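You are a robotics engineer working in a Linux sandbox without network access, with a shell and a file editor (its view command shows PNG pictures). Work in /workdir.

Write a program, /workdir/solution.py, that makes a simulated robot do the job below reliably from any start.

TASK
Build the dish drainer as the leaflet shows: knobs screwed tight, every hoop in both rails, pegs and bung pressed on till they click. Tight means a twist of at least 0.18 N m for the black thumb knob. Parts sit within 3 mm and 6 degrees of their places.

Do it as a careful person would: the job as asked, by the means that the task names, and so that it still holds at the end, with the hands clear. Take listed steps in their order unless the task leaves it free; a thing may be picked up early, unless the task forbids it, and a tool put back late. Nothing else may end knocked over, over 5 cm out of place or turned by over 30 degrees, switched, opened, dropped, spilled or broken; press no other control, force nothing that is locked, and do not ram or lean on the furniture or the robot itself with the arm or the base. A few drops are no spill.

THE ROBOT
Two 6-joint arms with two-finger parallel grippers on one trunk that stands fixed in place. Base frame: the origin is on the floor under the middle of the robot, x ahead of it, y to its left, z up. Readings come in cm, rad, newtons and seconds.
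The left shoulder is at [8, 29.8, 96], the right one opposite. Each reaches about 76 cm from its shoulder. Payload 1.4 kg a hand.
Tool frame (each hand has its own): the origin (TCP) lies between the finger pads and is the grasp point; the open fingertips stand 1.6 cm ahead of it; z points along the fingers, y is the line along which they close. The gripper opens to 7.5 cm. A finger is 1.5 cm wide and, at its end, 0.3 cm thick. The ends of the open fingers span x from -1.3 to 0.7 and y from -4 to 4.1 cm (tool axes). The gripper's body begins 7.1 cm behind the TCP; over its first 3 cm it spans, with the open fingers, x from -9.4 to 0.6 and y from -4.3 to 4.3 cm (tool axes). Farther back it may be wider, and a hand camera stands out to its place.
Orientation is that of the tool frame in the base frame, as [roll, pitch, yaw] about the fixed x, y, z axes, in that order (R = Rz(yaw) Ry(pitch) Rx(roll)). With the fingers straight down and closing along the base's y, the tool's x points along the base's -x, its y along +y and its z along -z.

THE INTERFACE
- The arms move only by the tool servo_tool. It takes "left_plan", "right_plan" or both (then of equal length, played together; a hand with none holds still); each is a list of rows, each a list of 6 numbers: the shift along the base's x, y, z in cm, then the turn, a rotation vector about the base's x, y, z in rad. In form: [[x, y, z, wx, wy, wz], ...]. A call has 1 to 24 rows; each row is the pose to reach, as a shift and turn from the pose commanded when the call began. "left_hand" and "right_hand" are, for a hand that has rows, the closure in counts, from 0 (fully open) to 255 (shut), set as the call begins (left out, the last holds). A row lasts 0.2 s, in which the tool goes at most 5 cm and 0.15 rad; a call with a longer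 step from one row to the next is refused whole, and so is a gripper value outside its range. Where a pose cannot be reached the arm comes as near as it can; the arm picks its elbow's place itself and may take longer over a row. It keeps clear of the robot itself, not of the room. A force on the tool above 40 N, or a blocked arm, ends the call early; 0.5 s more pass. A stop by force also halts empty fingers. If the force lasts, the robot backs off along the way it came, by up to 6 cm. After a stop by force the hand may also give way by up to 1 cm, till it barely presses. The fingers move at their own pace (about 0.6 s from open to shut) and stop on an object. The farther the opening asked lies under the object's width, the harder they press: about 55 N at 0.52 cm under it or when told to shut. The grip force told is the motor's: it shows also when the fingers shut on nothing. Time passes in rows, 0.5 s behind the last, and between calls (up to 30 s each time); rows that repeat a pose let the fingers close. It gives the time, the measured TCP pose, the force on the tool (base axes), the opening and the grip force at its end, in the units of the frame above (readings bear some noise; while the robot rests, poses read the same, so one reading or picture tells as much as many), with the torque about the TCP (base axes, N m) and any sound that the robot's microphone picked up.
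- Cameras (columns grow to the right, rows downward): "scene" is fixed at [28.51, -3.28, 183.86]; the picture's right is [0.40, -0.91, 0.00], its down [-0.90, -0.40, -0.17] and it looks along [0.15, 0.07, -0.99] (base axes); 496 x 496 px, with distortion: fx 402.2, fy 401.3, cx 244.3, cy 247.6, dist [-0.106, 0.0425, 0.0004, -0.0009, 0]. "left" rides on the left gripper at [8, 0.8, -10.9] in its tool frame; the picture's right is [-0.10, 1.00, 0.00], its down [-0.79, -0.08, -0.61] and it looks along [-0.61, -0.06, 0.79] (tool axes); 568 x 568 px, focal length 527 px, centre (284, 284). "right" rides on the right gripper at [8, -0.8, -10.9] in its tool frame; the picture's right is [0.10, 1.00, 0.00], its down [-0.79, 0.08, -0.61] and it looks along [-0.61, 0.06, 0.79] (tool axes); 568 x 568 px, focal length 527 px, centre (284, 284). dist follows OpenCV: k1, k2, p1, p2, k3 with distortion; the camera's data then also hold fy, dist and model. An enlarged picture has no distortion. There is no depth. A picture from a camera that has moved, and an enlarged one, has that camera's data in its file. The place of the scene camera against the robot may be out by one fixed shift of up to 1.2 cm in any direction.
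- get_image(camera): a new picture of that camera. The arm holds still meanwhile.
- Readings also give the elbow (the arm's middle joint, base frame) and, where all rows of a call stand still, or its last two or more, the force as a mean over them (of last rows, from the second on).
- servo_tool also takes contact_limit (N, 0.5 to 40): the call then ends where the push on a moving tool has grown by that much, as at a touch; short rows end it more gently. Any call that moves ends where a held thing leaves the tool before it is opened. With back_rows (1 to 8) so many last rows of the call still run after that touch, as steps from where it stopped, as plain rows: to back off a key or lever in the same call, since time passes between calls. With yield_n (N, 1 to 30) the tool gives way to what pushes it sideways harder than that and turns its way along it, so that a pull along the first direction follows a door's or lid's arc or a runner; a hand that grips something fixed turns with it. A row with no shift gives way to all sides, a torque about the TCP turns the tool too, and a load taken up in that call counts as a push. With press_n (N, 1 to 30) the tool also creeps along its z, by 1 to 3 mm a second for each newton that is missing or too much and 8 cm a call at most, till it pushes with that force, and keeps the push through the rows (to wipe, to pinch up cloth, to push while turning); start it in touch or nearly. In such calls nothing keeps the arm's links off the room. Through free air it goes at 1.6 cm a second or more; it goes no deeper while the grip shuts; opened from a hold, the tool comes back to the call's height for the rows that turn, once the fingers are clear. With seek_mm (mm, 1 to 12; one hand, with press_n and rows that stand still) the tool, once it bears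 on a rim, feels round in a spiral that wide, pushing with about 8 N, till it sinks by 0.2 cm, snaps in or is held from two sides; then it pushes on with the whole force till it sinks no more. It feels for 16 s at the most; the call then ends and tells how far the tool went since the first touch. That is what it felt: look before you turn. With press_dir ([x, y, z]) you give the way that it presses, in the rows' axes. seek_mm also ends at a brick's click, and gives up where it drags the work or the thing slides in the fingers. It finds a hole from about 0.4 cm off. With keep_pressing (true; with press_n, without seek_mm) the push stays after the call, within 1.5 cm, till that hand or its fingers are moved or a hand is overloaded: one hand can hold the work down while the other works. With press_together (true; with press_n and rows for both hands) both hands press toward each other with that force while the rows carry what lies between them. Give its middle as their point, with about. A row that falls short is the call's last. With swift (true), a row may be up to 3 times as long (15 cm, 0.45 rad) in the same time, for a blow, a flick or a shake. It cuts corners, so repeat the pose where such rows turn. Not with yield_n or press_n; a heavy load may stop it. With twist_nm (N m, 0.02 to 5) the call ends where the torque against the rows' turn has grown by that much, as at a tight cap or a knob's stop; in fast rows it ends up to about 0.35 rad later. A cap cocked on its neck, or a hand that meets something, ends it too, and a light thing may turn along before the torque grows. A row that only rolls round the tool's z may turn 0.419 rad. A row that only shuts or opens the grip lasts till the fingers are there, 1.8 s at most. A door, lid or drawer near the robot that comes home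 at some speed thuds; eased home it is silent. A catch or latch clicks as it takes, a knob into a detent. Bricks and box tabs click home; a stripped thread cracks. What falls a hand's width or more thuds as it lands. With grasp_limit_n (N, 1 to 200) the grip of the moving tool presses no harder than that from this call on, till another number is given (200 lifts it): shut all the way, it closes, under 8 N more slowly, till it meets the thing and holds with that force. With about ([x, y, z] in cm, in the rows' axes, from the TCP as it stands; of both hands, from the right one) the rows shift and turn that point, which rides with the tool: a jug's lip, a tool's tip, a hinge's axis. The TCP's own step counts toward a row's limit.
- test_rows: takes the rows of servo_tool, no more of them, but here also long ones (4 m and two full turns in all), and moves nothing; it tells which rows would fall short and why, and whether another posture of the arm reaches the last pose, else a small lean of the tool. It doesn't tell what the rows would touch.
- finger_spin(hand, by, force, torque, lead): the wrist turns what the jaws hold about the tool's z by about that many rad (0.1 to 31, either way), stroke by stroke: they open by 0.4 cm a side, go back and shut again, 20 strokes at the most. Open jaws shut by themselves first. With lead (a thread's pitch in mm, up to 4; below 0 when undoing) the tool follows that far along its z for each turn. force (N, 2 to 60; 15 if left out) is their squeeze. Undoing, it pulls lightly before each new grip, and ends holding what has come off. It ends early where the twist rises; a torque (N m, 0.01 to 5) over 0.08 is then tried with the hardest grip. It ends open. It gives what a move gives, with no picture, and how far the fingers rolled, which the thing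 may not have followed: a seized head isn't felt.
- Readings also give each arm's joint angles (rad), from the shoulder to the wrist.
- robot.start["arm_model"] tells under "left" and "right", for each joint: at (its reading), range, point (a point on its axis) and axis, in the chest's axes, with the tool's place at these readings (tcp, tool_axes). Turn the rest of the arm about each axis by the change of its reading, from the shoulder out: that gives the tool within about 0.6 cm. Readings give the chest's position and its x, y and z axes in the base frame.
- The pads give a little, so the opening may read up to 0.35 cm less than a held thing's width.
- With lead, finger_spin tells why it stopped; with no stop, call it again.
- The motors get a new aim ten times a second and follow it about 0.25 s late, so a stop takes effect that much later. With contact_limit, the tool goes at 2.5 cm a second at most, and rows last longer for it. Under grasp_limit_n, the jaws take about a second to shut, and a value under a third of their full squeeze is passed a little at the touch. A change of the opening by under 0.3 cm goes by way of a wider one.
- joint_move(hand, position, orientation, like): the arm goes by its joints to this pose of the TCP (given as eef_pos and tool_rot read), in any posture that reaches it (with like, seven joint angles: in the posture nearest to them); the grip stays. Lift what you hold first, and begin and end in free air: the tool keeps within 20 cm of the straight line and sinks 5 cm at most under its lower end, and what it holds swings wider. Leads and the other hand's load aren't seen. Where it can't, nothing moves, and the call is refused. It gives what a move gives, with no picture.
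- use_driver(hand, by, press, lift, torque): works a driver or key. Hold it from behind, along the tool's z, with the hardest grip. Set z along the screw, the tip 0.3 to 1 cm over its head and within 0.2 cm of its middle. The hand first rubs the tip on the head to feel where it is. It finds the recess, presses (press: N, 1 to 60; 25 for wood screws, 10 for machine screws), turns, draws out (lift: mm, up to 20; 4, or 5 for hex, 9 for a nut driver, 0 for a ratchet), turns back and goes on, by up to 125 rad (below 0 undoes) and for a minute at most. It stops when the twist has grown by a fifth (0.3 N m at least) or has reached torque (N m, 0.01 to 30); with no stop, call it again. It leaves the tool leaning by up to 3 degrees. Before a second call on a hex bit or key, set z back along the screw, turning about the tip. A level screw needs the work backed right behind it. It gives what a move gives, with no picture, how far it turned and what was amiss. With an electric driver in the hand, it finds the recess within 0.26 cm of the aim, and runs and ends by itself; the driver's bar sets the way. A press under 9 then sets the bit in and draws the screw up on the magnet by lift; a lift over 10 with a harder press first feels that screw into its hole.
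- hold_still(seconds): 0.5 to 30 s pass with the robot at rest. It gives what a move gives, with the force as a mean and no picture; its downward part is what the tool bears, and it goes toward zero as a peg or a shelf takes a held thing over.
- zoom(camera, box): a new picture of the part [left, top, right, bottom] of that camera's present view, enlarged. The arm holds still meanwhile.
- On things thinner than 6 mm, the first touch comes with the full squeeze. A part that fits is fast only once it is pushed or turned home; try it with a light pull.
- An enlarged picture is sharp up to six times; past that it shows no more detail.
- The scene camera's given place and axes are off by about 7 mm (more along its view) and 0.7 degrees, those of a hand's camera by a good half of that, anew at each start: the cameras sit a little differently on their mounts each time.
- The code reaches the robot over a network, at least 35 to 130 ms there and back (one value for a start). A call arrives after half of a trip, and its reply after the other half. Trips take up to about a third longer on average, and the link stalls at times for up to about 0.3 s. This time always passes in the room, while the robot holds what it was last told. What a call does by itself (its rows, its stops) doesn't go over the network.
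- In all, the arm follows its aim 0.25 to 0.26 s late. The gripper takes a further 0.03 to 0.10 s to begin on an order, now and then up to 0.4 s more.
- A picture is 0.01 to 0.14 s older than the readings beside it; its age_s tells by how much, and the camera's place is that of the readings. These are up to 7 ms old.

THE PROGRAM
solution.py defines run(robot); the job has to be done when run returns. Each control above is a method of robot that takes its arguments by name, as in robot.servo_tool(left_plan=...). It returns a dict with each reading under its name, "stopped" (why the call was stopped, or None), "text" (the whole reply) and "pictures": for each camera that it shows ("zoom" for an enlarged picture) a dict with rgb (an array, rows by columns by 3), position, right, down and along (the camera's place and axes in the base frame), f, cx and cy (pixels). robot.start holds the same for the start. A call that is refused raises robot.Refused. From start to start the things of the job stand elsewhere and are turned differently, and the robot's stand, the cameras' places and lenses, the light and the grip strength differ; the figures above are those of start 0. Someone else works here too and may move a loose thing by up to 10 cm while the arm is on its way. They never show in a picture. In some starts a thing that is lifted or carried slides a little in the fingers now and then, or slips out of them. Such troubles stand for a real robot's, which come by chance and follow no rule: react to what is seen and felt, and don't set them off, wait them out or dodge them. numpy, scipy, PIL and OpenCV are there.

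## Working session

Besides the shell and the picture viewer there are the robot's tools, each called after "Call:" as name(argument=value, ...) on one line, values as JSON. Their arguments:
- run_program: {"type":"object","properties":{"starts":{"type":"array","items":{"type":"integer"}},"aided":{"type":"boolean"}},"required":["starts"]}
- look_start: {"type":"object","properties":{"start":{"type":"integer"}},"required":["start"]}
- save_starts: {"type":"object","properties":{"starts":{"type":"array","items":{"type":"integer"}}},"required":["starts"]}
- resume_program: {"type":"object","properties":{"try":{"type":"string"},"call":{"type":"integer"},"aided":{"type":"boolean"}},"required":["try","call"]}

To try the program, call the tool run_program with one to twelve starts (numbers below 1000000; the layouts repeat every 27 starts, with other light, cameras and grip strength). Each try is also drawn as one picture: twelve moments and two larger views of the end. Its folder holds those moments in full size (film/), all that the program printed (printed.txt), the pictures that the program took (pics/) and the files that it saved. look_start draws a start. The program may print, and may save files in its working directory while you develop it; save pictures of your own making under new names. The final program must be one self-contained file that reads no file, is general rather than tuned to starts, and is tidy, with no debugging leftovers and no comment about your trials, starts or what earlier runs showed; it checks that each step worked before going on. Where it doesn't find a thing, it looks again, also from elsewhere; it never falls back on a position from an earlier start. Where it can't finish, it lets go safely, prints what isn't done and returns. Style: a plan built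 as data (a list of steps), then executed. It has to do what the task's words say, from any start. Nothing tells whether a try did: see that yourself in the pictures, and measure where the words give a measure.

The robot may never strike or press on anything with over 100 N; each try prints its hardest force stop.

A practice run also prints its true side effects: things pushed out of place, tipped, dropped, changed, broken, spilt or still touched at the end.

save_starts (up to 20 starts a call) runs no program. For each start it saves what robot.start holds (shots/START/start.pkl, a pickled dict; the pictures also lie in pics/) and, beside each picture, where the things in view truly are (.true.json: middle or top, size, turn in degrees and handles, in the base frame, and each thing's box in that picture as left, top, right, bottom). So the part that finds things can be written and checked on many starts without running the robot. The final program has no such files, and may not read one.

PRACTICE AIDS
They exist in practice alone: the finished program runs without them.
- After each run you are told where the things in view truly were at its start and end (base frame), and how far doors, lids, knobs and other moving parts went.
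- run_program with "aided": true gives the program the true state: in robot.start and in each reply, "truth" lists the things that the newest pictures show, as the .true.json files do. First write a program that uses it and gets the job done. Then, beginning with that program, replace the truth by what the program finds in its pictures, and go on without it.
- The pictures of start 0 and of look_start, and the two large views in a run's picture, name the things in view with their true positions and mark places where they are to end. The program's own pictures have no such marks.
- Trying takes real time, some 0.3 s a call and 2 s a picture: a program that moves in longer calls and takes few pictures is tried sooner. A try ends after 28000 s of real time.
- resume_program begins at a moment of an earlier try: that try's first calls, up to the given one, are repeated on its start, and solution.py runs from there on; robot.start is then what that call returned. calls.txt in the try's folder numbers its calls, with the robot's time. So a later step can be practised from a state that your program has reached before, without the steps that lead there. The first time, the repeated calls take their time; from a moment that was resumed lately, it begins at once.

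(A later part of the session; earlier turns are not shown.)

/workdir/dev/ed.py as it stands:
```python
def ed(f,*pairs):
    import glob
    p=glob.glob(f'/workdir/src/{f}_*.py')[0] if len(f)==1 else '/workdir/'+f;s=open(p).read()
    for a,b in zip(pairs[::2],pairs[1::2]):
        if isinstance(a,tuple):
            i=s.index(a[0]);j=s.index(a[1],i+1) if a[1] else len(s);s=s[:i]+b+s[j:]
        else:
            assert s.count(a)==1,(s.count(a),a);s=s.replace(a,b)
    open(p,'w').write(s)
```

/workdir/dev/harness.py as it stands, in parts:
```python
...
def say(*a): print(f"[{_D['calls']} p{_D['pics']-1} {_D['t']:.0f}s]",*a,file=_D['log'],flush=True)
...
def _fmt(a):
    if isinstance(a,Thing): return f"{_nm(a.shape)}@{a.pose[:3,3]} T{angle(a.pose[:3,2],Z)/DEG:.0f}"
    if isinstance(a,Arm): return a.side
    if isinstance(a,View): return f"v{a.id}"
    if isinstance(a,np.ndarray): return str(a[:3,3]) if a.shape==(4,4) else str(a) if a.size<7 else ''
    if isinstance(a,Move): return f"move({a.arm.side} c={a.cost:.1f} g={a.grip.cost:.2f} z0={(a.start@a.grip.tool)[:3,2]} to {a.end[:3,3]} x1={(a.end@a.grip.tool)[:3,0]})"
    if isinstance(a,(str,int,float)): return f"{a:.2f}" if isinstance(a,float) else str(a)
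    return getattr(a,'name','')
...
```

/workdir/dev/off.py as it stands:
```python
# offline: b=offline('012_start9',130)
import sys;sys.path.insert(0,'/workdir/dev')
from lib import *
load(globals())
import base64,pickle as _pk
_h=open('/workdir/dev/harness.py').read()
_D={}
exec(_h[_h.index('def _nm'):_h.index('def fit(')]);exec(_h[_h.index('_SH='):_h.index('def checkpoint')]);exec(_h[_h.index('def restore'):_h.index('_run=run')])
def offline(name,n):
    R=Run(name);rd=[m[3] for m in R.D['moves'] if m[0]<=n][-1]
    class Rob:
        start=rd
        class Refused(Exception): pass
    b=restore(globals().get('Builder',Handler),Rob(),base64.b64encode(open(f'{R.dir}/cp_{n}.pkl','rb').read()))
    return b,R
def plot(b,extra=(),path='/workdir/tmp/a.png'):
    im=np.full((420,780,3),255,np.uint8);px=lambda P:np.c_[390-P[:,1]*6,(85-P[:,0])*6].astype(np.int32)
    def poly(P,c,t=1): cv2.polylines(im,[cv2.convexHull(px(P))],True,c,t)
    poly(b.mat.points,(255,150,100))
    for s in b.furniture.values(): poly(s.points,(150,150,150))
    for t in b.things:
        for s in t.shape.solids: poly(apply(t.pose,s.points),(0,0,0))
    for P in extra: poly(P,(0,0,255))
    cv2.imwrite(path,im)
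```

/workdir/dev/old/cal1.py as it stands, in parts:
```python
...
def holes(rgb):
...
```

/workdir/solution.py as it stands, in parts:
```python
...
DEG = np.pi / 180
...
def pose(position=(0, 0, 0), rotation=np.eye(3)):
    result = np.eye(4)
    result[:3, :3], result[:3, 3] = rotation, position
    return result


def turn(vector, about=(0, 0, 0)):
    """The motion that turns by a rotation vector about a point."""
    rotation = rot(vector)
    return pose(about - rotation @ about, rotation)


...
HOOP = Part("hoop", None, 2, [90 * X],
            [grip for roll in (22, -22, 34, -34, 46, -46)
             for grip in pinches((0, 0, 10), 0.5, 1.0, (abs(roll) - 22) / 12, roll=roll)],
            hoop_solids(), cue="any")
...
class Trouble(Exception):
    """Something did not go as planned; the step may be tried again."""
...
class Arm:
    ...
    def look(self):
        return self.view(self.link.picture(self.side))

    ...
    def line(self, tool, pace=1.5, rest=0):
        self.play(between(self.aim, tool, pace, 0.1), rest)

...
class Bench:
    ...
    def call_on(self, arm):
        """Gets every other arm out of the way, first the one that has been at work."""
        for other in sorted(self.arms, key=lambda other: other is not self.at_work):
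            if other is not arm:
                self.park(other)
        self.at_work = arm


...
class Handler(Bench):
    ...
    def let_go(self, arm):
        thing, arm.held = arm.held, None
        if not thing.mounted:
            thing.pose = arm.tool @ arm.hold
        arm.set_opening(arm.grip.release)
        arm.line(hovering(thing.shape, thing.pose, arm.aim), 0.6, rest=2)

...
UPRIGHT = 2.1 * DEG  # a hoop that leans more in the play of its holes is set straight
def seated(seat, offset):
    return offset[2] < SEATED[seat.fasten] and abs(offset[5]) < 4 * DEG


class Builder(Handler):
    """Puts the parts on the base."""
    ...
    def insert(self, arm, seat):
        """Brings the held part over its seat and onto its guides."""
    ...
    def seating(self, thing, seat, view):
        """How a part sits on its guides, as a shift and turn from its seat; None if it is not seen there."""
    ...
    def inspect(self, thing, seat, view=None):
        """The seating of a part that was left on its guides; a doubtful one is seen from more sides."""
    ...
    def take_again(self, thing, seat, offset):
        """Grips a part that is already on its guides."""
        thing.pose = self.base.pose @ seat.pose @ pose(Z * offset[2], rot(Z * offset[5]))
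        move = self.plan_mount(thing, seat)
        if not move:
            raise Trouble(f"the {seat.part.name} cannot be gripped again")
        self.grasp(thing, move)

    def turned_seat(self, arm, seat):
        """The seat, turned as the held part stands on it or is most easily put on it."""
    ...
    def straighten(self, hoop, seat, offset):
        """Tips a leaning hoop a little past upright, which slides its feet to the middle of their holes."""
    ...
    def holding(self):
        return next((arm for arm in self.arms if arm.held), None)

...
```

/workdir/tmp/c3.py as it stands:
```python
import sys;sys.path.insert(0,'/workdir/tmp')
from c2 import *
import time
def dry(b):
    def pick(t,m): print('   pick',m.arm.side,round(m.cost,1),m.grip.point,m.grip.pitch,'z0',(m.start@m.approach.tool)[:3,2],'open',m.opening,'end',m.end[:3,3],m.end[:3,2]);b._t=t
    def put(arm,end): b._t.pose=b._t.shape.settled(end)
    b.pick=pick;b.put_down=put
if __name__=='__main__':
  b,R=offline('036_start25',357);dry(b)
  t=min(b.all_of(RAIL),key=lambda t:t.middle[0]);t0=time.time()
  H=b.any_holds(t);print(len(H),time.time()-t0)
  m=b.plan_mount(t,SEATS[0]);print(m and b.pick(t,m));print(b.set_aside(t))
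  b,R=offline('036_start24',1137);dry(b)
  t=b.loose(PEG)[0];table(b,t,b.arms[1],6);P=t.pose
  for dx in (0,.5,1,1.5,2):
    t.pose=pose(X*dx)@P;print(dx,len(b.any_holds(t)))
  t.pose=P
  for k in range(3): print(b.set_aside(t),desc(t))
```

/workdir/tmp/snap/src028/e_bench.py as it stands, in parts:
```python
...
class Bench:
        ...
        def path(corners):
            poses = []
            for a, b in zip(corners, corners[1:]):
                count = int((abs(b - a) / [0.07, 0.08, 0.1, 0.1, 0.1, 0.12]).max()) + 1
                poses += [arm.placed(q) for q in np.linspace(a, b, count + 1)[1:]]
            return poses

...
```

```bash
cd /workdir && cat > tmp/e37c.py <<'E'
import sys;sys.path.insert(0,'/workdir/dev')
from ed import ed
ed('g',
('''    def straighten(self''','''    def holding(self)'''),
'''    def straighten(self, hoop, seat, offset, past):
        """Tips a leaning hoop a little past upright, so that it stays near that side of its holes."""
        self.take_again(hoop, seat, offset)
        arm, side = self.at_work, -np.sign(offset[3])
        for _ in range(5):
            offset = self.seating(hoop, seat, arm.look())
            if offset is None or side * offset[3] > past:
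                break
            place = self.base.pose @ seat.pose
            tip = 0.8 * (side * (past + 0.5 * DEG) - offset[3])
            arm.line(turn(tip * place[:3, 0], place[:3, 3]) @ arm.aim, rest=4)
        self.let_go(arm)
        return self.inspect(hoop, seat, arm.look())

    def install(self, arm, seat):
        """Puts the held part in its place, lets it go and checks how it sits."""
        self.call_on(arm)
        thing, seat = arm.held, self.turned_seat(arm, seat)
        self.link.heard = ""
        if not thing.mounted:
            self.insert(arm, seat)
        getattr(self, seat.fasten)(arm, seat)
        self.let_go(arm)
        offset = self.inspect(thing, seat, arm.look())
        for past in (0.8, 1.2, 0.8, 1.5):
            if seat.part is HOOP and abs(offset[3]) > UPRIGHT:
                offset = self.straighten(thing, seat, offset, past * DEG)
        if not seated(seat, offset):
            raise Trouble(f"the {seat.part.name} does not sit right")

''','UPRIGHT = 2.1','UPRIGHT = 2.3')
E
python tmp/e37c.py; cat build.py; cat > exp/x20.py <<'E'
_ins=Builder.install
def _i(self,arm,seat):
    thing=arm.held;_ins(self,arm,seat)
    if seat.part is HOOP and round(seat.pose[1,3]) in (-2,4,10,13):
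        o=self.inspect(thing,seat,arm.look());say('FORCED')
        o=self.straighten(thing,seat,o,.5*DEG)
        for past in (.8,1.2,.8,1.5):
            if abs(o[3])>UPRIGHT: o=self.straighten(thing,seat,o,past*DEG)
Builder.install=_i
E
cat >> dev/harness.py <<'E'
_seating=Builder.seating
def _se(self,*a):
    r=_seating(self,*a)
    if _sys._getframe(1).f_code.co_name=='straighten': say('   held lean',r is not None and round(r[3]/DEG,1))
    return r
Builder.seating=_se
E
sed -i 's/a.start@a.grip.tool/a.start@a.approach.tool/' dev/harness.py; python build.py exp/x20.py; tail -22 solution.py; timeout 500 python dev/mock.py 2 5 8 6
```

```text
import glob,sys
s=''.join(open(f).read() for f in sorted(glob.glob('/workdir/src/*.py')))
if sys.argv[1:]!=['final']:
    import base64
    s+=''.join('\n'+(f'STATE={base64.b64encode(open(f,"rb").read())}' if f.endswith('.pkl') else open(f).read()) for f in sys.argv[1:])+open('/workdir/dev/harness.py').read()
open('/workdir/solution.py','w').write(s.rstrip()+'\n');compile(s,'s','exec')
    class R:
        start=st
        def __getattr__(s,n): return getattr(robot,n)
    b=cls(R());b.link.readings=now;b.__dict__.update(c['s']);b.things=[];_D['calls']=c['calls']
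    if 'left_eef_pos' not in now: b.link.call('hold_still',seconds=.5)
    for a,d in zip(b.arms,c['arms']): a.__dict__.update(d)
    for d in c['things']: t=Thing(None,None);t.sure=True;t.__dict__.update(d,shape=_SH[d['shape']]);b.things.append(t)
    b.mat_yaw=b.mat_yaw or 0.;b.base=b.things[0];b.stand=b.all_of(STAND)[0];b.furniture={k:Solid(v) for k,v in c['furn'].items()};b.mat=Solid(c['mat']);f,ce,sh,cam=c['whole']
    b.whole_scene=View(dict(rgb=np.zeros(sh,np.uint8),f=f,cx=ce[0]+.5,cy=ce[1]+.5),cam)
    return b
_run=run
def run(robot):
    global _T0;t=_T0=_time.time()
    try: _run(robot)
    except Exception: _tb.print_exc(file=_sys.stdout)
    finally: print('calls',_D['calls'],'pics',_D['pics'],'sim',_D['t'],'real',round(_time.time()-t),'cpu',round(_time.process_time()));_dump()
_seating=Builder.seating
def _se(self,*a):
    r=_seating(self,*a)
    if _sys._getframe(1).f_code.co_name=='straighten': say('   held lean',r is not None and round(r[3]/DEG,1))
    return r
Builder.seating=_se
2 sim 1343 cpu 63 puts 11 hits [] base [42.9 -5.6] rows [30, 30, 30, 30] The dish drainer is built.
5 sim 1475 cpu 76 puts 13 hits [] base [38.  0.] rows [23, 24, 30, 30] The dish drainer is built.
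8 sim 1206 cpu 64 puts 7 hits [] base [39.1  1. ] rows [30, 31, 30, 30] The dish drainer is built.
6 sim 1220 cpu 53 puts 7 hits [] base [41. -7.] rows [30, 30, 30, 31] The dish drainer is built.
```

```bash
cd /workdir && cp -r src tmp/snap/src037
```

```text
(no output)
```

Call:
run_program(starts=[51,78,52,79,165,178,164,167,173,175,177,171], aided=true)

```text
start 51: the program ran to its end; ended at 2371 s after 1267 calls; force stops 0; side effects: none; picture: runs/037_start51/film.png
truly, at the start (base frame, cm): drainer base middle [57.0, 11.0, 76.5], turned -90.0 degrees; beech rail middle [36.5, 16.0, 75.7], turned -90.0 degrees; beech rail middle [43.3, 15.2, 75.7], turned 84.0 degrees; wire hoop middle [39.8, 42.0, 80.2], turned -90.0 degrees; wire hoop middle [44.4, 42.0, 80.2], turned -90.0 degrees; wire hoop middle [49.0, 42.0, 80.2], turned -90.0 degrees; wire hoop middle [53.6, 42.0, 80.2], turned -90.0 degrees; wire hoop middle [58.2, 42.0, 80.2], turned -90.0 degrees; wire hoop middle [62.8, 42.0, 80.2], turned -90.0 degrees; cutlery cup middle [54.5, -16.8, 78.7], turned -140.0 degrees; cutlery divider middle [55.1, -35.2, 75.9], turned 14.0 degrees; black thumb knob middle [43.2, -27.2, 75.6], turned -75.0 degrees; black thumb knob middle [39.8, -2.2, 75.6], turned 124.0 degrees; black thumb knob middle [31.2, -6.9, 74.9], turned 174.0 degrees; black thumb knob middle [33.2, -30.7, 75.0], turned -139.0 degrees; glass peg middle [44.9, -19.0, 79.4], turned -120.0 degrees
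truly, at the end (base frame, cm): drainer base middle [39.6, 11.6, 76.5], turned -91.0 degrees; beech rail middle [44.7, 17.0, 76.3], turned -91.0 degrees; beech rail middle [34.7, 17.2, 76.3], turned 89.0 degrees; wire hoop middle [39.6, 9.4, 80.4], turned 179.0 degrees; wire hoop middle [39.6, 12.7, 80.4], turned 179.0 degrees; wire hoop middle [39.7, 15.7, 80.4], turned 179.0 degrees; wire hoop middle [39.8, 18.7, 80.4], turned 179.0 degrees; wire hoop middle [39.8, 21.7, 80.4], turned 179.0 degrees; wire hoop middle [39.8, 24.7, 80.4], turned 179.0 degrees; cutlery cup middle [44.6, -3.1, 79.3], turned -125.0 degrees; cutlery divider middle [44.5, -3.2, 80.6], turned 179.0 degrees; black thumb knob middle [44.5, 5.5, 78.2], turned 16.0 degrees; black thumb knob middle [45.0, 28.5, 78.2], turned 82.0 degrees; black thumb knob middle [34.5, 5.7, 78.2], turned 6.0 degrees; black thumb knob middle [35.0, 28.7, 78.2], turned -125.0 degrees; glass peg middle [39.4, 0.8, 80.0], turned -92.0 degrees
The dish drainer is built.
calls 1267 pics 332 sim 2370.8 real 2610 cpu 255

start 78: the program ran to its end; ended at 2576 s after 1324 calls; force stops 0; side effects: none; picture: runs/037_start78/film.png
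truly, at the start (base frame, cm): drainer base middle [57.0, 11.0, 76.5], turned -90.0 degrees; beech rail middle [36.5, 16.0, 75.7], turned -90.0 degrees; beech rail middle [43.3, 15.2, 75.7], turned 84.0 degrees; wire hoop middle [39.8, 42.0, 80.2], turned -90.0 degrees; wire hoop middle [44.4, 42.0, 80.2], turned -90.0 degrees; wire hoop middle [49.0, 42.0, 80.2], turned -90.0 degrees; wire hoop middle [53.6, 42.0, 80.2], turned -90.0 degrees; wire hoop middle [58.2, 42.0, 80.2], turned -90.0 degrees; wire hoop middle [62.8, 42.0, 80.2], turned -90.0 degrees; cutlery cup middle [54.5, -16.8, 78.7], turned -140.0 degrees; cutlery divider middle [55.1, -35.1, 75.9], turned 14.0 degrees; black thumb knob middle [43.2, -27.2, 75.6], turned -75.0 degrees; black thumb knob middle [39.8, -2.2, 75.6], turned 124.0 degrees; black thumb knob middle [31.2, -6.9, 74.9], turned 174.0 degrees; black thumb knob middle [33.2, -30.7, 75.0], turned -139.0 degrees; glass peg middle [44.9, -19.0, 79.4], turned -120.0 degrees
truly, at the end (base frame, cm): drainer base middle [39.8, 11.7, 76.5], turned -92.0 degrees; beech rail middle [45.0, 17.1, 76.3], turned -91.0 degrees; beech rail middle [34.9, 17.4, 76.3], turned 88.0 degrees; wire hoop middle [39.7, 9.6, 80.4], turned 178.0 degrees; wire hoop middle [39.8, 12.8, 80.4], turned 179.0 degrees; wire hoop middle [39.9, 15.8, 80.4], turned 179.0 degrees; wire hoop middle [40.0, 18.8, 80.4], turned 179.0 degrees; wire hoop middle [40.1, 21.6, 80.4], turned 179.0 degrees; wire hoop middle [40.1, 24.6, 80.4], turned 178.0 degrees; cutlery cup middle [44.6, -3.1, 79.3], turned -128.0 degrees; cutlery divider middle [44.5, -3.2, 80.6], turned 88.0 degrees; black thumb knob middle [44.6, 5.6, 78.2], turned 170.0 degrees; black thumb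 knob middle [45.3, 28.6, 78.2], turned 89.0 degrees; black thumb knob middle [34.6, 5.8, 78.2], turned -126.0 degrees; black thumb knob middle [35.3, 28.8, 78.2], turned 142.0 degrees; glass peg middle [39.5, 0.9, 80.0], turned -90.0 degrees
The dish drainer is built.
calls 1324 pics 351 sim 2576.4 real 2678 cpu 262

start 52: the program ran to its end; ended at 1807 s after 832 calls; force stops 0; side effects: none; picture: runs/037_start52/film.png
truly, at the start (base frame, cm): drainer base middle [46.5, -7.9, 76.5], turned -89.0 degrees; beech rail middle [22.3, -21.5, 75.6], turned 84.0 degrees; beech rail middle [31.9, -3.1, 75.7], turned -89.0 degrees; wire hoop middle [28.9, 22.9, 80.2], turned -89.0 degrees; wire hoop middle [33.5, 22.9, 80.2], turned -89.0 degrees; wire hoop middle [38.1, 23.0, 80.2], turned -89.0 degrees; wire hoop middle [42.7, 23.1, 80.2], turned -89.0 degrees; wire hoop middle [47.3, 23.1, 80.2], turned -89.0 degrees; wire hoop middle [51.9, 23.2, 80.2], turned -89.0 degrees; cutlery cup middle [49.7, -33.1, 78.7], turned 179.0 degrees; cutlery divider middle [57.2, -43.3, 79.6], turned 111.0 degrees; black thumb knob middle [48.9, -45.5, 75.6], turned 24.0 degrees; black thumb knob middle [25.9, -48.2, 75.6], turned 13.0 degrees; black thumb knob middle [36.2, -34.1, 75.6], turned -26.0 degrees; black thumb knob middle [43.7, -58.6, 74.9], turned 69.0 degrees; glass peg middle [64.2, -36.9, 78.7], turned 157.0 degrees
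truly, at the end (base frame, cm): drainer base middle [46.5, -7.9, 76.5], turned -89.0 degrees; beech rail middle [22.3, -21.5, 75.6], turned 84.0 degrees; beech rail middle [31.9, -3.1, 75.7], turned -89.0 degrees; wire hoop middle [28.9, 22.9, 80.2], turned -89.0 degrees; wire hoop middle [33.5, 22.9, 80.2], turned -89.0 degrees; wire hoop middle [38.1, 23.0, 80.2], turned -89.0 degrees; wire hoop middle [42.7, 23.1, 80.2], turned -89.0 degrees; wire hoop middle [47.3, 23.1, 80.2], turned -89.0 degrees; wire hoop middle [51.9, 23.2, 80.2], turned -89.0 degrees; cutlery cup middle [49.7, -33.1, 78.7], turned 179.0 degrees; cutlery divider middle [57.2, -43.3, 79.6], turned 111.0 degrees; black thumb knob middle [48.9, -45.5, 75.6], turned 24.0 degrees; black thumb knob middle [25.9, -48.2, 75.6], turned 13.0 degrees; black thumb knob middle [36.2, -34.1, 75.6], turned -26.0 degrees; black thumb knob middle [43.7, -58.6, 74.9], turned 69.0 degrees; glass peg middle [64.2, -36.9, 78.7], turned 157.0 degrees
find the parts: a peg is not to be found
find the parts: a peg is not to be found
find the parts: a peg is not to be found
find the parts: a peg is not to be found
find the parts: a peg is not to be found
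Not done: find the parts, bring the base within reach, mount rail 1, mount rail 2, mount knob 1, mount knob 2, mount knob 3, mount knob 4, mount bung 1, mount hoop 1, mount hoop 2, mount hoop 3, mount hoop 4, mount hoop 5, mount hoop 6, mount cup 1, mount divider 1, mount peg 1, mount peg 2, mount peg 3
calls 832 pics 334 sim 1807.4 real 1699 cpu 219

start 79: the program ran to its end; ended at 2238 s after 1161 calls; force stops 0; side effects: none; picture: runs/037_start79/film.png
truly, at the start (base frame, cm): drainer base middle [46.5, -7.9, 76.5], turned -89.0 degrees; beech rail middle [22.3, -21.5, 75.6], turned 84.0 degrees; beech rail middle [31.9, -3.1, 75.7], turned -89.0 degrees; wire hoop middle [28.9, 22.9, 80.2], turned -89.0 degrees; wire hoop middle [33.5, 22.9, 80.2], turned -89.0 degrees; wire hoop middle [38.1, 23.0, 80.2], turned -89.0 degrees; wire hoop middle [42.7, 23.1, 80.2], turned -89.0 degrees; wire hoop middle [47.3, 23.1, 80.2], turned -89.0 degrees; wire hoop middle [51.9, 23.2, 80.2], turned -89.0 degrees; cutlery cup middle [49.7, -33.1, 78.7], turned 179.0 degrees; cutlery divider middle [57.2, -43.3, 79.6], turned 111.0 degrees; black thumb knob middle [48.9, -45.5, 75.6], turned 24.0 degrees; black thumb knob middle [25.9, -48.2, 75.6], turned 13.0 degrees; black thumb knob middle [36.2, -34.1, 75.6], turned -26.0 degrees; black thumb knob middle [43.7, -58.6, 74.9], turned 69.0 degrees; glass peg middle [64.2, -36.9, 78.7], turned 157.0 degrees
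truly, at the end (base frame, cm): drainer base middle [40.5, -7.9, 76.5], turned -86.0 degrees; beech rail middle [35.1, -2.8, 76.3], turned 94.0 degrees; beech rail middle [45.0, -2.1, 76.3], turned -86.0 degrees; wire hoop middle [40.7, -10.1, 80.4], turned 4.0 degrees; wire hoop middle [40.4, -6.8, 80.4], turned -176.0 degrees; wire hoop middle [40.2, -4.0, 80.4], turned -176.0 degrees; wire hoop middle [40.0, -0.9, 80.4], turned -175.0 degrees; wire hoop middle [39.8, 2.0, 80.4], turned -176.0 degrees; wire hoop middle [39.5, 4.9, 80.4], turned -176.0 degrees; cutlery cup middle [46.8, -22.1, 79.3], turned -160.0 degrees; cutlery divider middle [46.7, -22.1, 80.6], turned 95.0 degrees; black thumb knob middle [45.9, -13.5, 78.2], turned -116.0 degrees; black thumb knob middle [34.2, 8.7, 78.2], turned 93.0 degrees; black thumb knob middle [44.2, 9.4, 78.2], turned -32.0 degrees; black thumb knob middle [36.0, -14.3, 78.2], turned 164.0 degrees; glass peg middle [36.0, -24.8, 80.0], turned 177.0 degrees
bring the base within reach: the right arm was stopped: stopped in row 9 (right hand): the held thing left the tool; the commanded pose is now the measured one
The dish drainer is built.
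calls 1161 pics 312 sim 2238.3 real 2590 cpu 257

start 165: the program ran to its end; ended at 2440 s after 1275 calls; force stops 0; side effects: none; picture: runs/037_start165/film.png
truly, at the start (base frame, cm): drainer base middle [57.0, 11.0, 76.5], turned -90.0 degrees; beech rail middle [31.0, 17.0, 75.0], turned -91.0 degrees; beech rail middle [42.5, 16.0, 75.7], turned -90.0 degrees; wire hoop middle [39.8, 42.0, 80.2], turned -90.0 degrees; wire hoop middle [44.4, 42.0, 80.2], turned -90.0 degrees; wire hoop middle [49.0, 42.0, 80.2], turned -90.0 degrees; wire hoop middle [53.6, 42.0, 80.2], turned -90.0 degrees; wire hoop middle [58.2, 42.0, 80.2], turned -90.0 degrees; wire hoop middle [62.8, 42.0, 80.2], turned -90.0 degrees; cutlery cup middle [42.1, -2.9, 78.7], turned -2.0 degrees; cutlery divider middle [38.4, -15.3, 79.6], turned 21.0 degrees; black thumb knob middle [60.4, -27.0, 75.6], turned -96.0 degrees; black thumb knob middle [38.8, -36.4, 74.9], turned -125.0 degrees; black thumb knob middle [70.0, -16.7, 75.2], turned 129.0 degrees; black thumb knob middle [30.9, -8.4, 75.3], turned -89.0 degrees; glass peg middle [46.5, -36.4, 75.1], turned 0.0 degrees
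truly, at the end (base frame, cm): drainer base middle [39.7, 13.1, 76.5], turned -90.0 degrees; beech rail middle [34.7, 18.7, 76.3], turned -91.0 degrees; beech rail middle [44.7, 18.6, 76.3], turned -90.0 degrees; wire hoop middle [39.6, 11.0, 80.4], turned 180.0 degrees; wire hoop middle [39.6, 14.2, 80.4], turned 180.0 degrees; wire hoop middle [39.7, 17.3, 80.4], turned 180.0 degrees; wire hoop middle [39.7, 20.3, 80.4], turned 180.0 degrees; wire hoop middle [39.7, 23.3, 80.4], turned 180.0 degrees; wire hoop middle [39.7, 26.0, 80.4], turned 179.0 degrees; cutlery cup middle [44.7, -1.5, 79.3], turned -20.0 degrees; cutlery divider middle [44.7, -1.6, 80.6], turned -1.0 degrees; black thumb knob middle [44.6, 7.1, 78.2], turned 56.0 degrees; black thumb knob middle [34.8, 30.2, 78.2], turned -129.0 degrees; black thumb knob middle [34.6, 7.2, 78.2], turned -81.0 degrees; black thumb knob middle [44.8, 30.1, 78.2], turned -123.0 degrees; glass peg middle [33.7, -3.3, 80.0], turned 70.0 degrees
The dish drainer is built.
calls 1275 pics 339 sim 2440.3 real 2692 cpu 245

start 178: the program ran to its end; ended at 2609 s after 1288 calls; force stops 0; side effects: none; picture: runs/037_start178/film.png
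truly, at the start (base frame, cm): drainer base middle [52.1, -1.0, 76.5], turned -90.0 degrees; beech rail middle [31.6, 3.9, 75.7], turned -90.0 degrees; beech rail middle [37.6, 3.9, 75.7], turned -90.0 degrees; wire hoop middle [34.9, 29.9, 80.2], turned -90.0 degrees; wire hoop middle [39.5, 30.0, 80.2], turned -90.0 degrees; wire hoop middle [44.1, 30.0, 80.2], turned -90.0 degrees; wire hoop middle [48.7, 30.0, 80.2], turned -90.0 degrees; wire hoop middle [53.3, 30.0, 80.2], turned -90.0 degrees; wire hoop middle [57.9, 30.0, 80.2], turned -90.0 degrees; cutlery cup middle [49.6, -26.4, 78.7], turned -14.0 degrees; cutlery divider middle [43.7, -47.1, 75.9], turned 28.0 degrees; black thumb knob middle [26.5, -1.4, 74.9], turned 144.0 degrees; black thumb knob middle [26.4, -34.9, 75.3], turned 93.0 degrees; black thumb knob middle [29.5, -23.5, 75.6], turned -162.0 degrees; black thumb knob middle [28.8, -17.2, 75.6], turned -171.0 degrees; glass peg middle [33.9, -35.5, 79.4], turned -90.0 degrees
truly, at the end (base frame, cm): drainer base middle [41.7, -4.9, 76.5], turned -90.0 degrees; beech rail middle [46.7, 0.6, 76.3], turned -90.0 degrees; beech rail middle [36.7, 0.7, 76.3], turned -90.0 degrees; wire hoop middle [41.6, -7.0, 80.4], turned 180.0 degrees; wire hoop middle [41.6, -3.8, 80.4], turned 180.0 degrees; wire hoop middle [41.7, -0.8, 80.4], turned 179.0 degrees; wire hoop middle [41.7, 2.2, 80.4], turned 180.0 degrees; wire hoop middle [41.7, 5.2, 80.4], turned 179.0 degrees; wire hoop middle [41.8, 8.2, 80.4], turned 179.0 degrees; cutlery cup middle [46.8, -19.6, 79.3], turned -1.0 degrees; cutlery divider middle [46.7, -19.6, 80.6], turned 91.0 degrees; black thumb knob middle [46.8, 12.0, 78.2], turned -49.0 degrees; black thumb knob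 middle [36.8, 12.1, 78.2], turned 112.0 degrees; black thumb knob middle [36.6, -10.9, 78.2], turned -62.0 degrees; black thumb knob middle [46.6, -11.0, 78.2], turned -11.0 degrees; glass peg middle [41.6, -15.7, 80.0], turned -35.0 degrees
The dish drainer is built.
calls 1288 pics 359 sim 2609.2 real 2841 cpu 272

start 164: the program ran to its end; ended at 664 s after 237 calls; force stops 0; side effects: none; picture: runs/037_start164/film.png
truly, at the start (base frame, cm): drainer base middle [60.9, 3.4, 76.5], turned -90.0 degrees; beech rail middle [37.4, 12.8, 75.7], turned -96.0 degrees; beech rail middle [46.4, 8.4, 75.7], turned -90.0 degrees; wire hoop middle [43.7, 34.4, 80.2], turned -90.0 degrees; wire hoop middle [48.3, 34.4, 80.2], turned -90.0 degrees; wire hoop middle [52.9, 34.4, 80.2], turned -90.0 degrees; wire hoop middle [57.5, 34.4, 80.2], turned -90.0 degrees; wire hoop middle [62.1, 34.4, 80.2], turned -90.0 degrees; wire hoop middle [66.7, 34.4, 80.2], turned -90.0 degrees; cutlery cup middle [74.4, -25.9, 78.5], turned -151.0 degrees; cutlery divider middle [61.3, -28.5, 79.6], turned 41.0 degrees; black thumb knob middle [48.0, -15.6, 75.6], turned -17.0 degrees; black thumb knob middle [43.2, -18.2, 75.6], turned 16.0 degrees; black thumb knob middle [37.6, -11.5, 75.6], turned -84.0 degrees; black thumb knob middle [54.9, -19.8, 75.6], turned -169.0 degrees; glass peg middle [38.5, -31.6, 79.4], turned -58.0 degrees
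truly, at the end (base frame, cm): drainer base middle [60.9, 3.4, 76.5], turned -90.0 degrees; beech rail middle [37.4, 12.8, 75.7], turned -96.0 degrees; beech rail middle [46.4, 8.4, 75.7], turned -90.0 degrees; wire hoop middle [43.7, 34.4, 80.2], turned -90.0 degrees; wire hoop middle [48.3, 34.4, 80.2], turned -90.0 degrees; wire hoop middle [52.9, 34.4, 80.2], turned -90.0 degrees; wire hoop middle [57.5, 34.4, 80.2], turned -90.0 degrees; wire hoop middle [62.1, 34.4, 80.2], turned -90.0 degrees; wire hoop middle [66.7, 34.4, 80.2], turned -90.0 degrees; cutlery cup middle [74.4, -25.9, 78.5], turned -151.0 degrees; cutlery divider middle [61.3, -28.5, 79.6], turned 41.0 degrees; black thumb knob middle [48.0, -15.6, 75.6], turned -17.0 degrees; black thumb knob middle [43.2, -18.2, 75.6], turned 16.0 degrees; black thumb knob middle [37.6, -11.5, 75.6], turned -84.0 degrees; black thumb knob middle [54.9, -19.8, 75.6], turned -169.0 degrees; glass peg middle [38.5, -31.6, 79.4], turned -58.0 degrees
find the parts: the hoop stand is not to be found
find the parts: the hoop stand is not to be found
find the parts: the hoop stand is not to be found
find the parts: the hoop stand is not to be found
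find the parts: the hoop stand is not to be found
Not done: find the parts, bring the base within reach, mount rail 1, mount rail 2, mount knob 1, mount knob 2, mount knob 3, mount knob 4, mount bung 1, mount hoop 1, mount hoop 2, mount hoop 3, mount hoop 4, mount hoop 5, mount hoop 6, mount cup 1, mount divider 1, mount peg 1, mount peg 2, mount peg 3
calls 237 pics 95 sim 664.4 real 973 cpu 203

start 167: the program ran to its end; ended at 2339 s after 1198 calls; force stops 1, the hardest at 56 N; side effects: none; picture: runs/037_start167/film.png
truly, at the start (base frame, cm): drainer base middle [52.0, 1.0, 76.5], turned -90.0 degrees; beech rail middle [31.1, 10.8, 75.7], turned 95.0 degrees; beech rail middle [37.5, 6.0, 75.7], turned -90.0 degrees; wire hoop middle [34.8, 32.0, 80.2], turned -90.0 degrees; wire hoop middle [39.4, 32.0, 80.2], turned -90.0 degrees; wire hoop middle [44.0, 32.0, 80.2], turned -90.0 degrees; wire hoop middle [48.6, 32.0, 80.2], turned -90.0 degrees; wire hoop middle [53.2, 32.0, 80.2], turned -90.0 degrees; wire hoop middle [57.8, 32.0, 80.2], turned -90.0 degrees; cutlery cup middle [58.8, -24.3, 78.7], turned 151.0 degrees; cutlery divider middle [56.7, -38.6, 79.6], turned -3.0 degrees; black thumb knob middle [33.8, -10.4, 75.6], turned -73.0 degrees; black thumb knob middle [54.6, -32.5, 75.6], turned -16.0 degrees; black thumb knob middle [72.3, -26.8, 74.9], turned 46.0 degrees; black thumb knob middle [25.9, -31.1, 74.9], turned 100.0 degrees; glass peg middle [29.4, -20.3, 79.4], turned 140.0 degrees
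truly, at the end (base frame, cm): drainer base middle [44.8, -6.5, 76.5], turned -93.0 degrees; beech rail middle [40.0, -0.7, 76.3], turned 87.0 degrees; beech rail middle [50.0, -1.2, 76.3], turned -93.0 degrees; wire hoop middle [44.7, -8.6, 80.4], turned 178.0 degrees; wire hoop middle [44.8, -5.4, 80.4], turned 178.0 degrees; wire hoop middle [45.0, -2.3, 80.4], turned 177.0 degrees; wire hoop middle [45.1, 0.6, 80.4], turned 178.0 degrees; wire hoop middle [45.3, 3.4, 80.4], turned 177.0 degrees; wire hoop middle [45.4, 6.4, 80.4], turned 177.0 degrees; cutlery cup middle [49.2, -21.4, 79.3], turned -151.0 degrees; cutlery divider middle [49.2, -21.4, 80.6], turned -3.0 degrees; black thumb knob middle [40.6, 10.7, 78.2], turned -99.0 degrees; black thumb knob middle [49.5, -12.7, 78.2], turned 3.0 degrees; black thumb knob middle [39.5, -12.3, 78.2], turned 31.0 degrees; black thumb knob middle [50.6, 10.2, 78.2], turned 81.0 degrees; glass peg middle [44.3, -17.3, 80.0], turned -113.0 degrees
mount knob 4: the right arm was stopped: stopped in row 14 (right hand): the force on the tool passed its limit at 56 N (the readings are from after the stop); the commanded pose is now the measured one
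The dish drainer is built.
calls 1198 pics 311 sim 2339.2 real 2553 cpu 243

start 173: the program ran to its end; ended at 2352 s after 1201 calls; force stops 0; side effects: none; picture: runs/037_start173/film.png
truly, at the start (base frame, cm): drainer base middle [52.0, 6.0, 76.5], turned -90.0 degrees; beech rail middle [31.5, 11.0, 75.7], turned -90.0 degrees; beech rail middle [37.5, 11.0, 75.7], turned -90.0 degrees; wire hoop middle [39.4, 37.0, 80.2], turned -90.0 degrees; wire hoop middle [44.0, 37.0, 80.2], turned -90.0 degrees; wire hoop middle [48.6, 37.0, 80.2], turned -90.0 degrees; wire hoop middle [53.2, 37.0, 80.2], turned -90.0 degrees; wire hoop middle [57.8, 37.0, 80.2], turned -90.0 degrees; cutlery cup middle [50.1, -41.8, 78.0], turned 39.0 degrees; cutlery divider middle [48.7, -23.1, 79.6], turned -104.0 degrees; black thumb knob middle [41.4, -28.8, 75.6], turned -76.0 degrees; black thumb knob middle [35.4, -30.2, 75.6], turned 100.0 degrees; black thumb knob middle [36.3, -39.8, 74.9], turned -61.0 degrees; black thumb knob middle [26.9, 1.2, 75.2], turned -83.0 degrees; glass peg middle [32.7, -15.5, 79.4], turned -120.0 degrees; glass peg middle [31.8, -22.2, 79.4], turned -43.0 degrees
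truly, at the end (base frame, cm): drainer base middle [36.1, 1.9, 76.5], turned -93.0 degrees; beech rail middle [31.4, 7.7, 76.3], turned -93.0 degrees; beech rail middle [41.4, 7.2, 76.3], turned -93.0 degrees; wire hoop middle [36.0, 0.0, 80.4], turned 177.0 degrees; wire hoop middle [36.1, 3.1, 80.4], turned 177.0 degrees; wire hoop middle [36.3, 6.1, 80.4], turned 177.0 degrees; wire hoop middle [36.4, 9.2, 80.4], turned 177.0 degrees; wire hoop middle [36.7, 12.1, 80.4], turned 177.0 degrees; wire hoop middle [36.8, 15.1, 80.4], turned 177.0 degrees; cutlery cup middle [40.4, -13.0, 79.3], turned 81.0 degrees; cutlery divider middle [40.3, -13.0, 80.6], turned -93.0 degrees; black thumb knob middle [30.8, -3.8, 78.2], turned -41.0 degrees; black thumb knob middle [32.0, 19.2, 78.2], turned 178.0 degrees; black thumb knob middle [40.7, -4.3, 78.2], turned 35.0 degrees; black thumb knob middle [42.0, 18.6, 78.2], turned 124.0 degrees; glass peg middle [29.7, -8.5, 80.0], turned -67.0 degrees
mount rail 1: the rail has moved
The dish drainer is built.
calls 1201 pics 324 sim 2352.3 real 2611 cpu 255

start 175: the program ran to its end; ended at 1515 s after 719 calls; force stops 0; side effects: none; picture: runs/037_start175/film.png
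truly, at the start (base frame, cm): drainer base middle [56.1, 5.2, 76.5], turned -89.0 degrees; beech rail middle [35.5, 9.9, 75.7], turned -89.0 degrees; beech rail middle [41.5, 10.0, 75.7], turned -89.0 degrees; wire hoop middle [38.5, 35.9, 80.2], turned -89.0 degrees; wire hoop middle [43.1, 36.0, 80.2], turned -89.0 degrees; wire hoop middle [47.7, 36.0, 80.2], turned -89.0 degrees; wire hoop middle [52.3, 36.1, 80.2], turned -89.0 degrees; wire hoop middle [56.9, 36.2, 80.2], turned -89.0 degrees; wire hoop middle [61.5, 36.2, 80.2], turned -89.0 degrees; cutlery cup middle [63.8, -21.6, 78.7], turned -89.0 degrees; cutlery divider middle [54.8, -28.8, 79.6], turned 17.0 degrees; black thumb knob middle [30.7, -16.7, 74.9], turned -120.0 degrees; black thumb knob middle [51.6, -43.5, 74.9], turned -48.0 degrees; black thumb knob middle [30.9, -27.2, 75.3], turned -99.0 degrees; black thumb knob middle [45.6, -25.2, 75.6], turned -42.0 degrees; glass peg middle [65.3, -31.4, 79.4], turned 67.0 degrees
truly, at the end (base frame, cm): drainer base middle [41.0, -1.5, 76.5], turned -91.0 degrees; beech rail middle [46.0, 3.9, 76.3], turned -91.0 degrees; beech rail middle [36.1, 4.1, 76.3], turned -91.0 degrees; wire hoop middle [38.5, 35.9, 80.2], turned -89.0 degrees; wire hoop middle [43.1, 36.0, 80.2], turned -89.0 degrees; wire hoop middle [47.7, 36.0, 80.2], turned -89.0 degrees; wire hoop middle [52.3, 36.1, 80.2], turned -89.0 degrees; wire hoop middle [56.9, 36.2, 80.2], turned -89.0 degrees; wire hoop middle [61.5, 36.2, 80.2], turned -89.0 degrees; cutlery cup middle [63.8, -21.6, 78.7], turned -89.0 degrees; cutlery divider middle [54.8, -28.8, 79.6], turned 17.0 degrees; black thumb knob middle [36.3, 15.6, 78.2], turned -68.0 degrees; black thumb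 knob middle [51.6, -43.5, 74.9], turned -48.0 degrees; black thumb knob middle [45.9, -7.6, 78.2], turned 59.0 degrees; black thumb knob middle [46.3, 15.4, 78.2], turned -41.0 degrees; glass peg middle [65.3, -31.4, 79.4], turned 67.0 degrees
mount knob 3: the fingers missed the knob
mount knob 3: the fingers missed the knob
mount knob 3: the fingers missed the knob
mount knob 3: the right arm was stopped: stopped in row 3 (right hand): the held thing left the tool; the commanded pose is now the measured one
mount knob 3: the fingers missed the knob
Not done: mount knob 3, mount knob 4, mount bung 1, mount hoop 1, mount hoop 2, mount hoop 3, mount hoop 4, mount hoop 5, mount hoop 6, mount cup 1, mount divider 1, mount peg 1, mount peg 2, mount peg 3
calls 719 pics 166 sim 1514.8 real 1681 cpu 176

start 177: the program ran to its end; ended at 2165 s after 1107 calls; force stops 0; side effects: none; picture: runs/037_start177/film.png
truly, at the start (base frame, cm): drainer base middle [52.0, 11.0, 76.5], turned -90.0 degrees; beech rail middle [31.5, 16.0, 75.7], turned -90.0 degrees; beech rail middle [37.7, 7.6, 75.7], turned 92.0 degrees; wire hoop middle [34.8, 42.0, 80.2], turned -90.0 degrees; wire hoop middle [39.4, 42.0, 80.2], turned -90.0 degrees; wire hoop middle [44.0, 42.0, 80.2], turned -90.0 degrees; wire hoop middle [48.6, 42.0, 80.2], turned -90.0 degrees; wire hoop middle [53.2, 42.0, 80.2], turned -90.0 degrees; wire hoop middle [57.8, 42.0, 80.2], turned -90.0 degrees; cutlery cup middle [65.7, -17.5, 78.4], turned 96.0 degrees; cutlery divider middle [52.7, -35.1, 78.9], turned -139.0 degrees; black thumb knob middle [28.4, -25.1, 75.6], turned 161.0 degrees; black thumb knob middle [40.9, -29.8, 75.6], turned -20.0 degrees; black thumb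 knob middle [34.0, -14.5, 75.6], turned 173.0 degrees; black thumb knob middle [28.2, -15.3, 75.6], turned 138.0 degrees; glass peg middle [51.2, -20.7, 79.4], turned -98.0 degrees
truly, at the end (base frame, cm): drainer base middle [37.1, 9.7, 76.5], turned -94.0 degrees; beech rail middle [32.5, 15.5, 76.3], turned -94.0 degrees; beech rail middle [42.4, 14.8, 76.3], turned 86.0 degrees; wire hoop middle [37.0, 7.8, 80.4], turned 177.0 degrees; wire hoop middle [37.1, 10.7, 80.4], turned 177.0 degrees; wire hoop middle [37.3, 13.8, 80.4], turned 176.0 degrees; wire hoop middle [37.5, 16.7, 80.4], turned 177.0 degrees; wire hoop middle [37.8, 19.8, 80.4], turned 176.0 degrees; wire hoop middle [37.9, 22.5, 80.4], turned 177.0 degrees; cutlery cup middle [41.3, -5.3, 79.3], turned 150.0 degrees; cutlery divider middle [41.2, -5.4, 80.6], turned -93.0 degrees; black thumb knob middle [41.7, 3.4, 78.2], turned 50.0 degrees; black thumb knob middle [31.7, 4.0, 78.2], turned 3.0 degrees; black thumb knob middle [33.2, 26.9, 78.2], turned 158.0 degrees; black thumb knob middle [43.1, 26.3, 78.2], turned 117.0 degrees; glass peg middle [30.2, -6.4, 80.0], turned -27.0 degrees
The dish drainer is built.
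calls 1107 pics 291 sim 2164.5 real 2413 cpu 223

start 171: the program ran to its end; ended at 2422 s after 1219 calls; force stops 0; side effects: none; picture: runs/037_start171/film.png
truly, at the start (base frame, cm): drainer base middle [51.9, 4.3, 76.5], turned -90.0 degrees; beech rail middle [31.4, 9.3, 75.7], turned -90.0 degrees; beech rail middle [37.4, 9.3, 75.7], turned -90.0 degrees; wire hoop middle [34.8, 35.3, 80.2], turned -90.0 degrees; wire hoop middle [39.4, 35.3, 80.2], turned -90.0 degrees; wire hoop middle [44.0, 35.3, 80.2], turned -90.0 degrees; wire hoop middle [48.6, 35.3, 80.2], turned -90.0 degrees; wire hoop middle [53.2, 35.3, 80.2], turned -90.0 degrees; wire hoop middle [57.8, 35.3, 80.2], turned -90.0 degrees; cutlery cup middle [42.2, -28.4, 78.7], turned -179.0 degrees; cutlery divider middle [56.3, -33.9, 79.6], turned -48.0 degrees; black thumb knob middle [27.1, -41.4, 74.9], turned 160.0 degrees; black thumb knob middle [44.6, -48.1, 74.9], turned -126.0 degrees; black thumb knob middle [28.8, -17.3, 75.6], turned -133.0 degrees; black thumb knob middle [38.9, -20.8, 75.6], turned 5.0 degrees; glass peg middle [33.9, -11.0, 79.4], turned 144.0 degrees
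truly, at the end (base frame, cm): drainer base middle [38.2, 3.5, 76.5], turned -91.0 degrees; beech rail middle [43.3, 9.0, 76.3], turned -90.0 degrees; beech rail middle [33.3, 9.1, 76.3], turned -90.0 degrees; wire hoop middle [38.2, 1.4, 80.4], turned 180.0 degrees; wire hoop middle [38.2, 4.7, 80.4], turned 180.0 degrees; wire hoop middle [38.3, 7.7, 80.4], turned 179.0 degrees; wire hoop middle [38.3, 10.6, 80.4], turned 180.0 degrees; wire hoop middle [38.3, 13.5, 80.4], turned 179.0 degrees; wire hoop middle [38.4, 16.4, 80.4], turned 180.0 degrees; cutlery cup middle [43.2, -11.1, 79.3], turned -135.0 degrees; cutlery divider middle [43.1, -11.2, 80.6], turned -1.0 degrees; black thumb knob middle [43.2, -2.5, 78.2], turned -130.0 degrees; black thumb knob middle [33.2, -2.4, 78.2], turned 28.0 degrees; black thumb knob middle [33.4, 20.6, 78.2], turned -8.0 degrees; black thumb knob middle [43.4, 20.5, 78.2], turned 79.0 degrees; glass peg middle [38.1, -7.3, 80.0], turned -165.0 degrees
The dish drainer is built.
calls 1219 pics 331 sim 2422.3 real 2624 cpu 246
```

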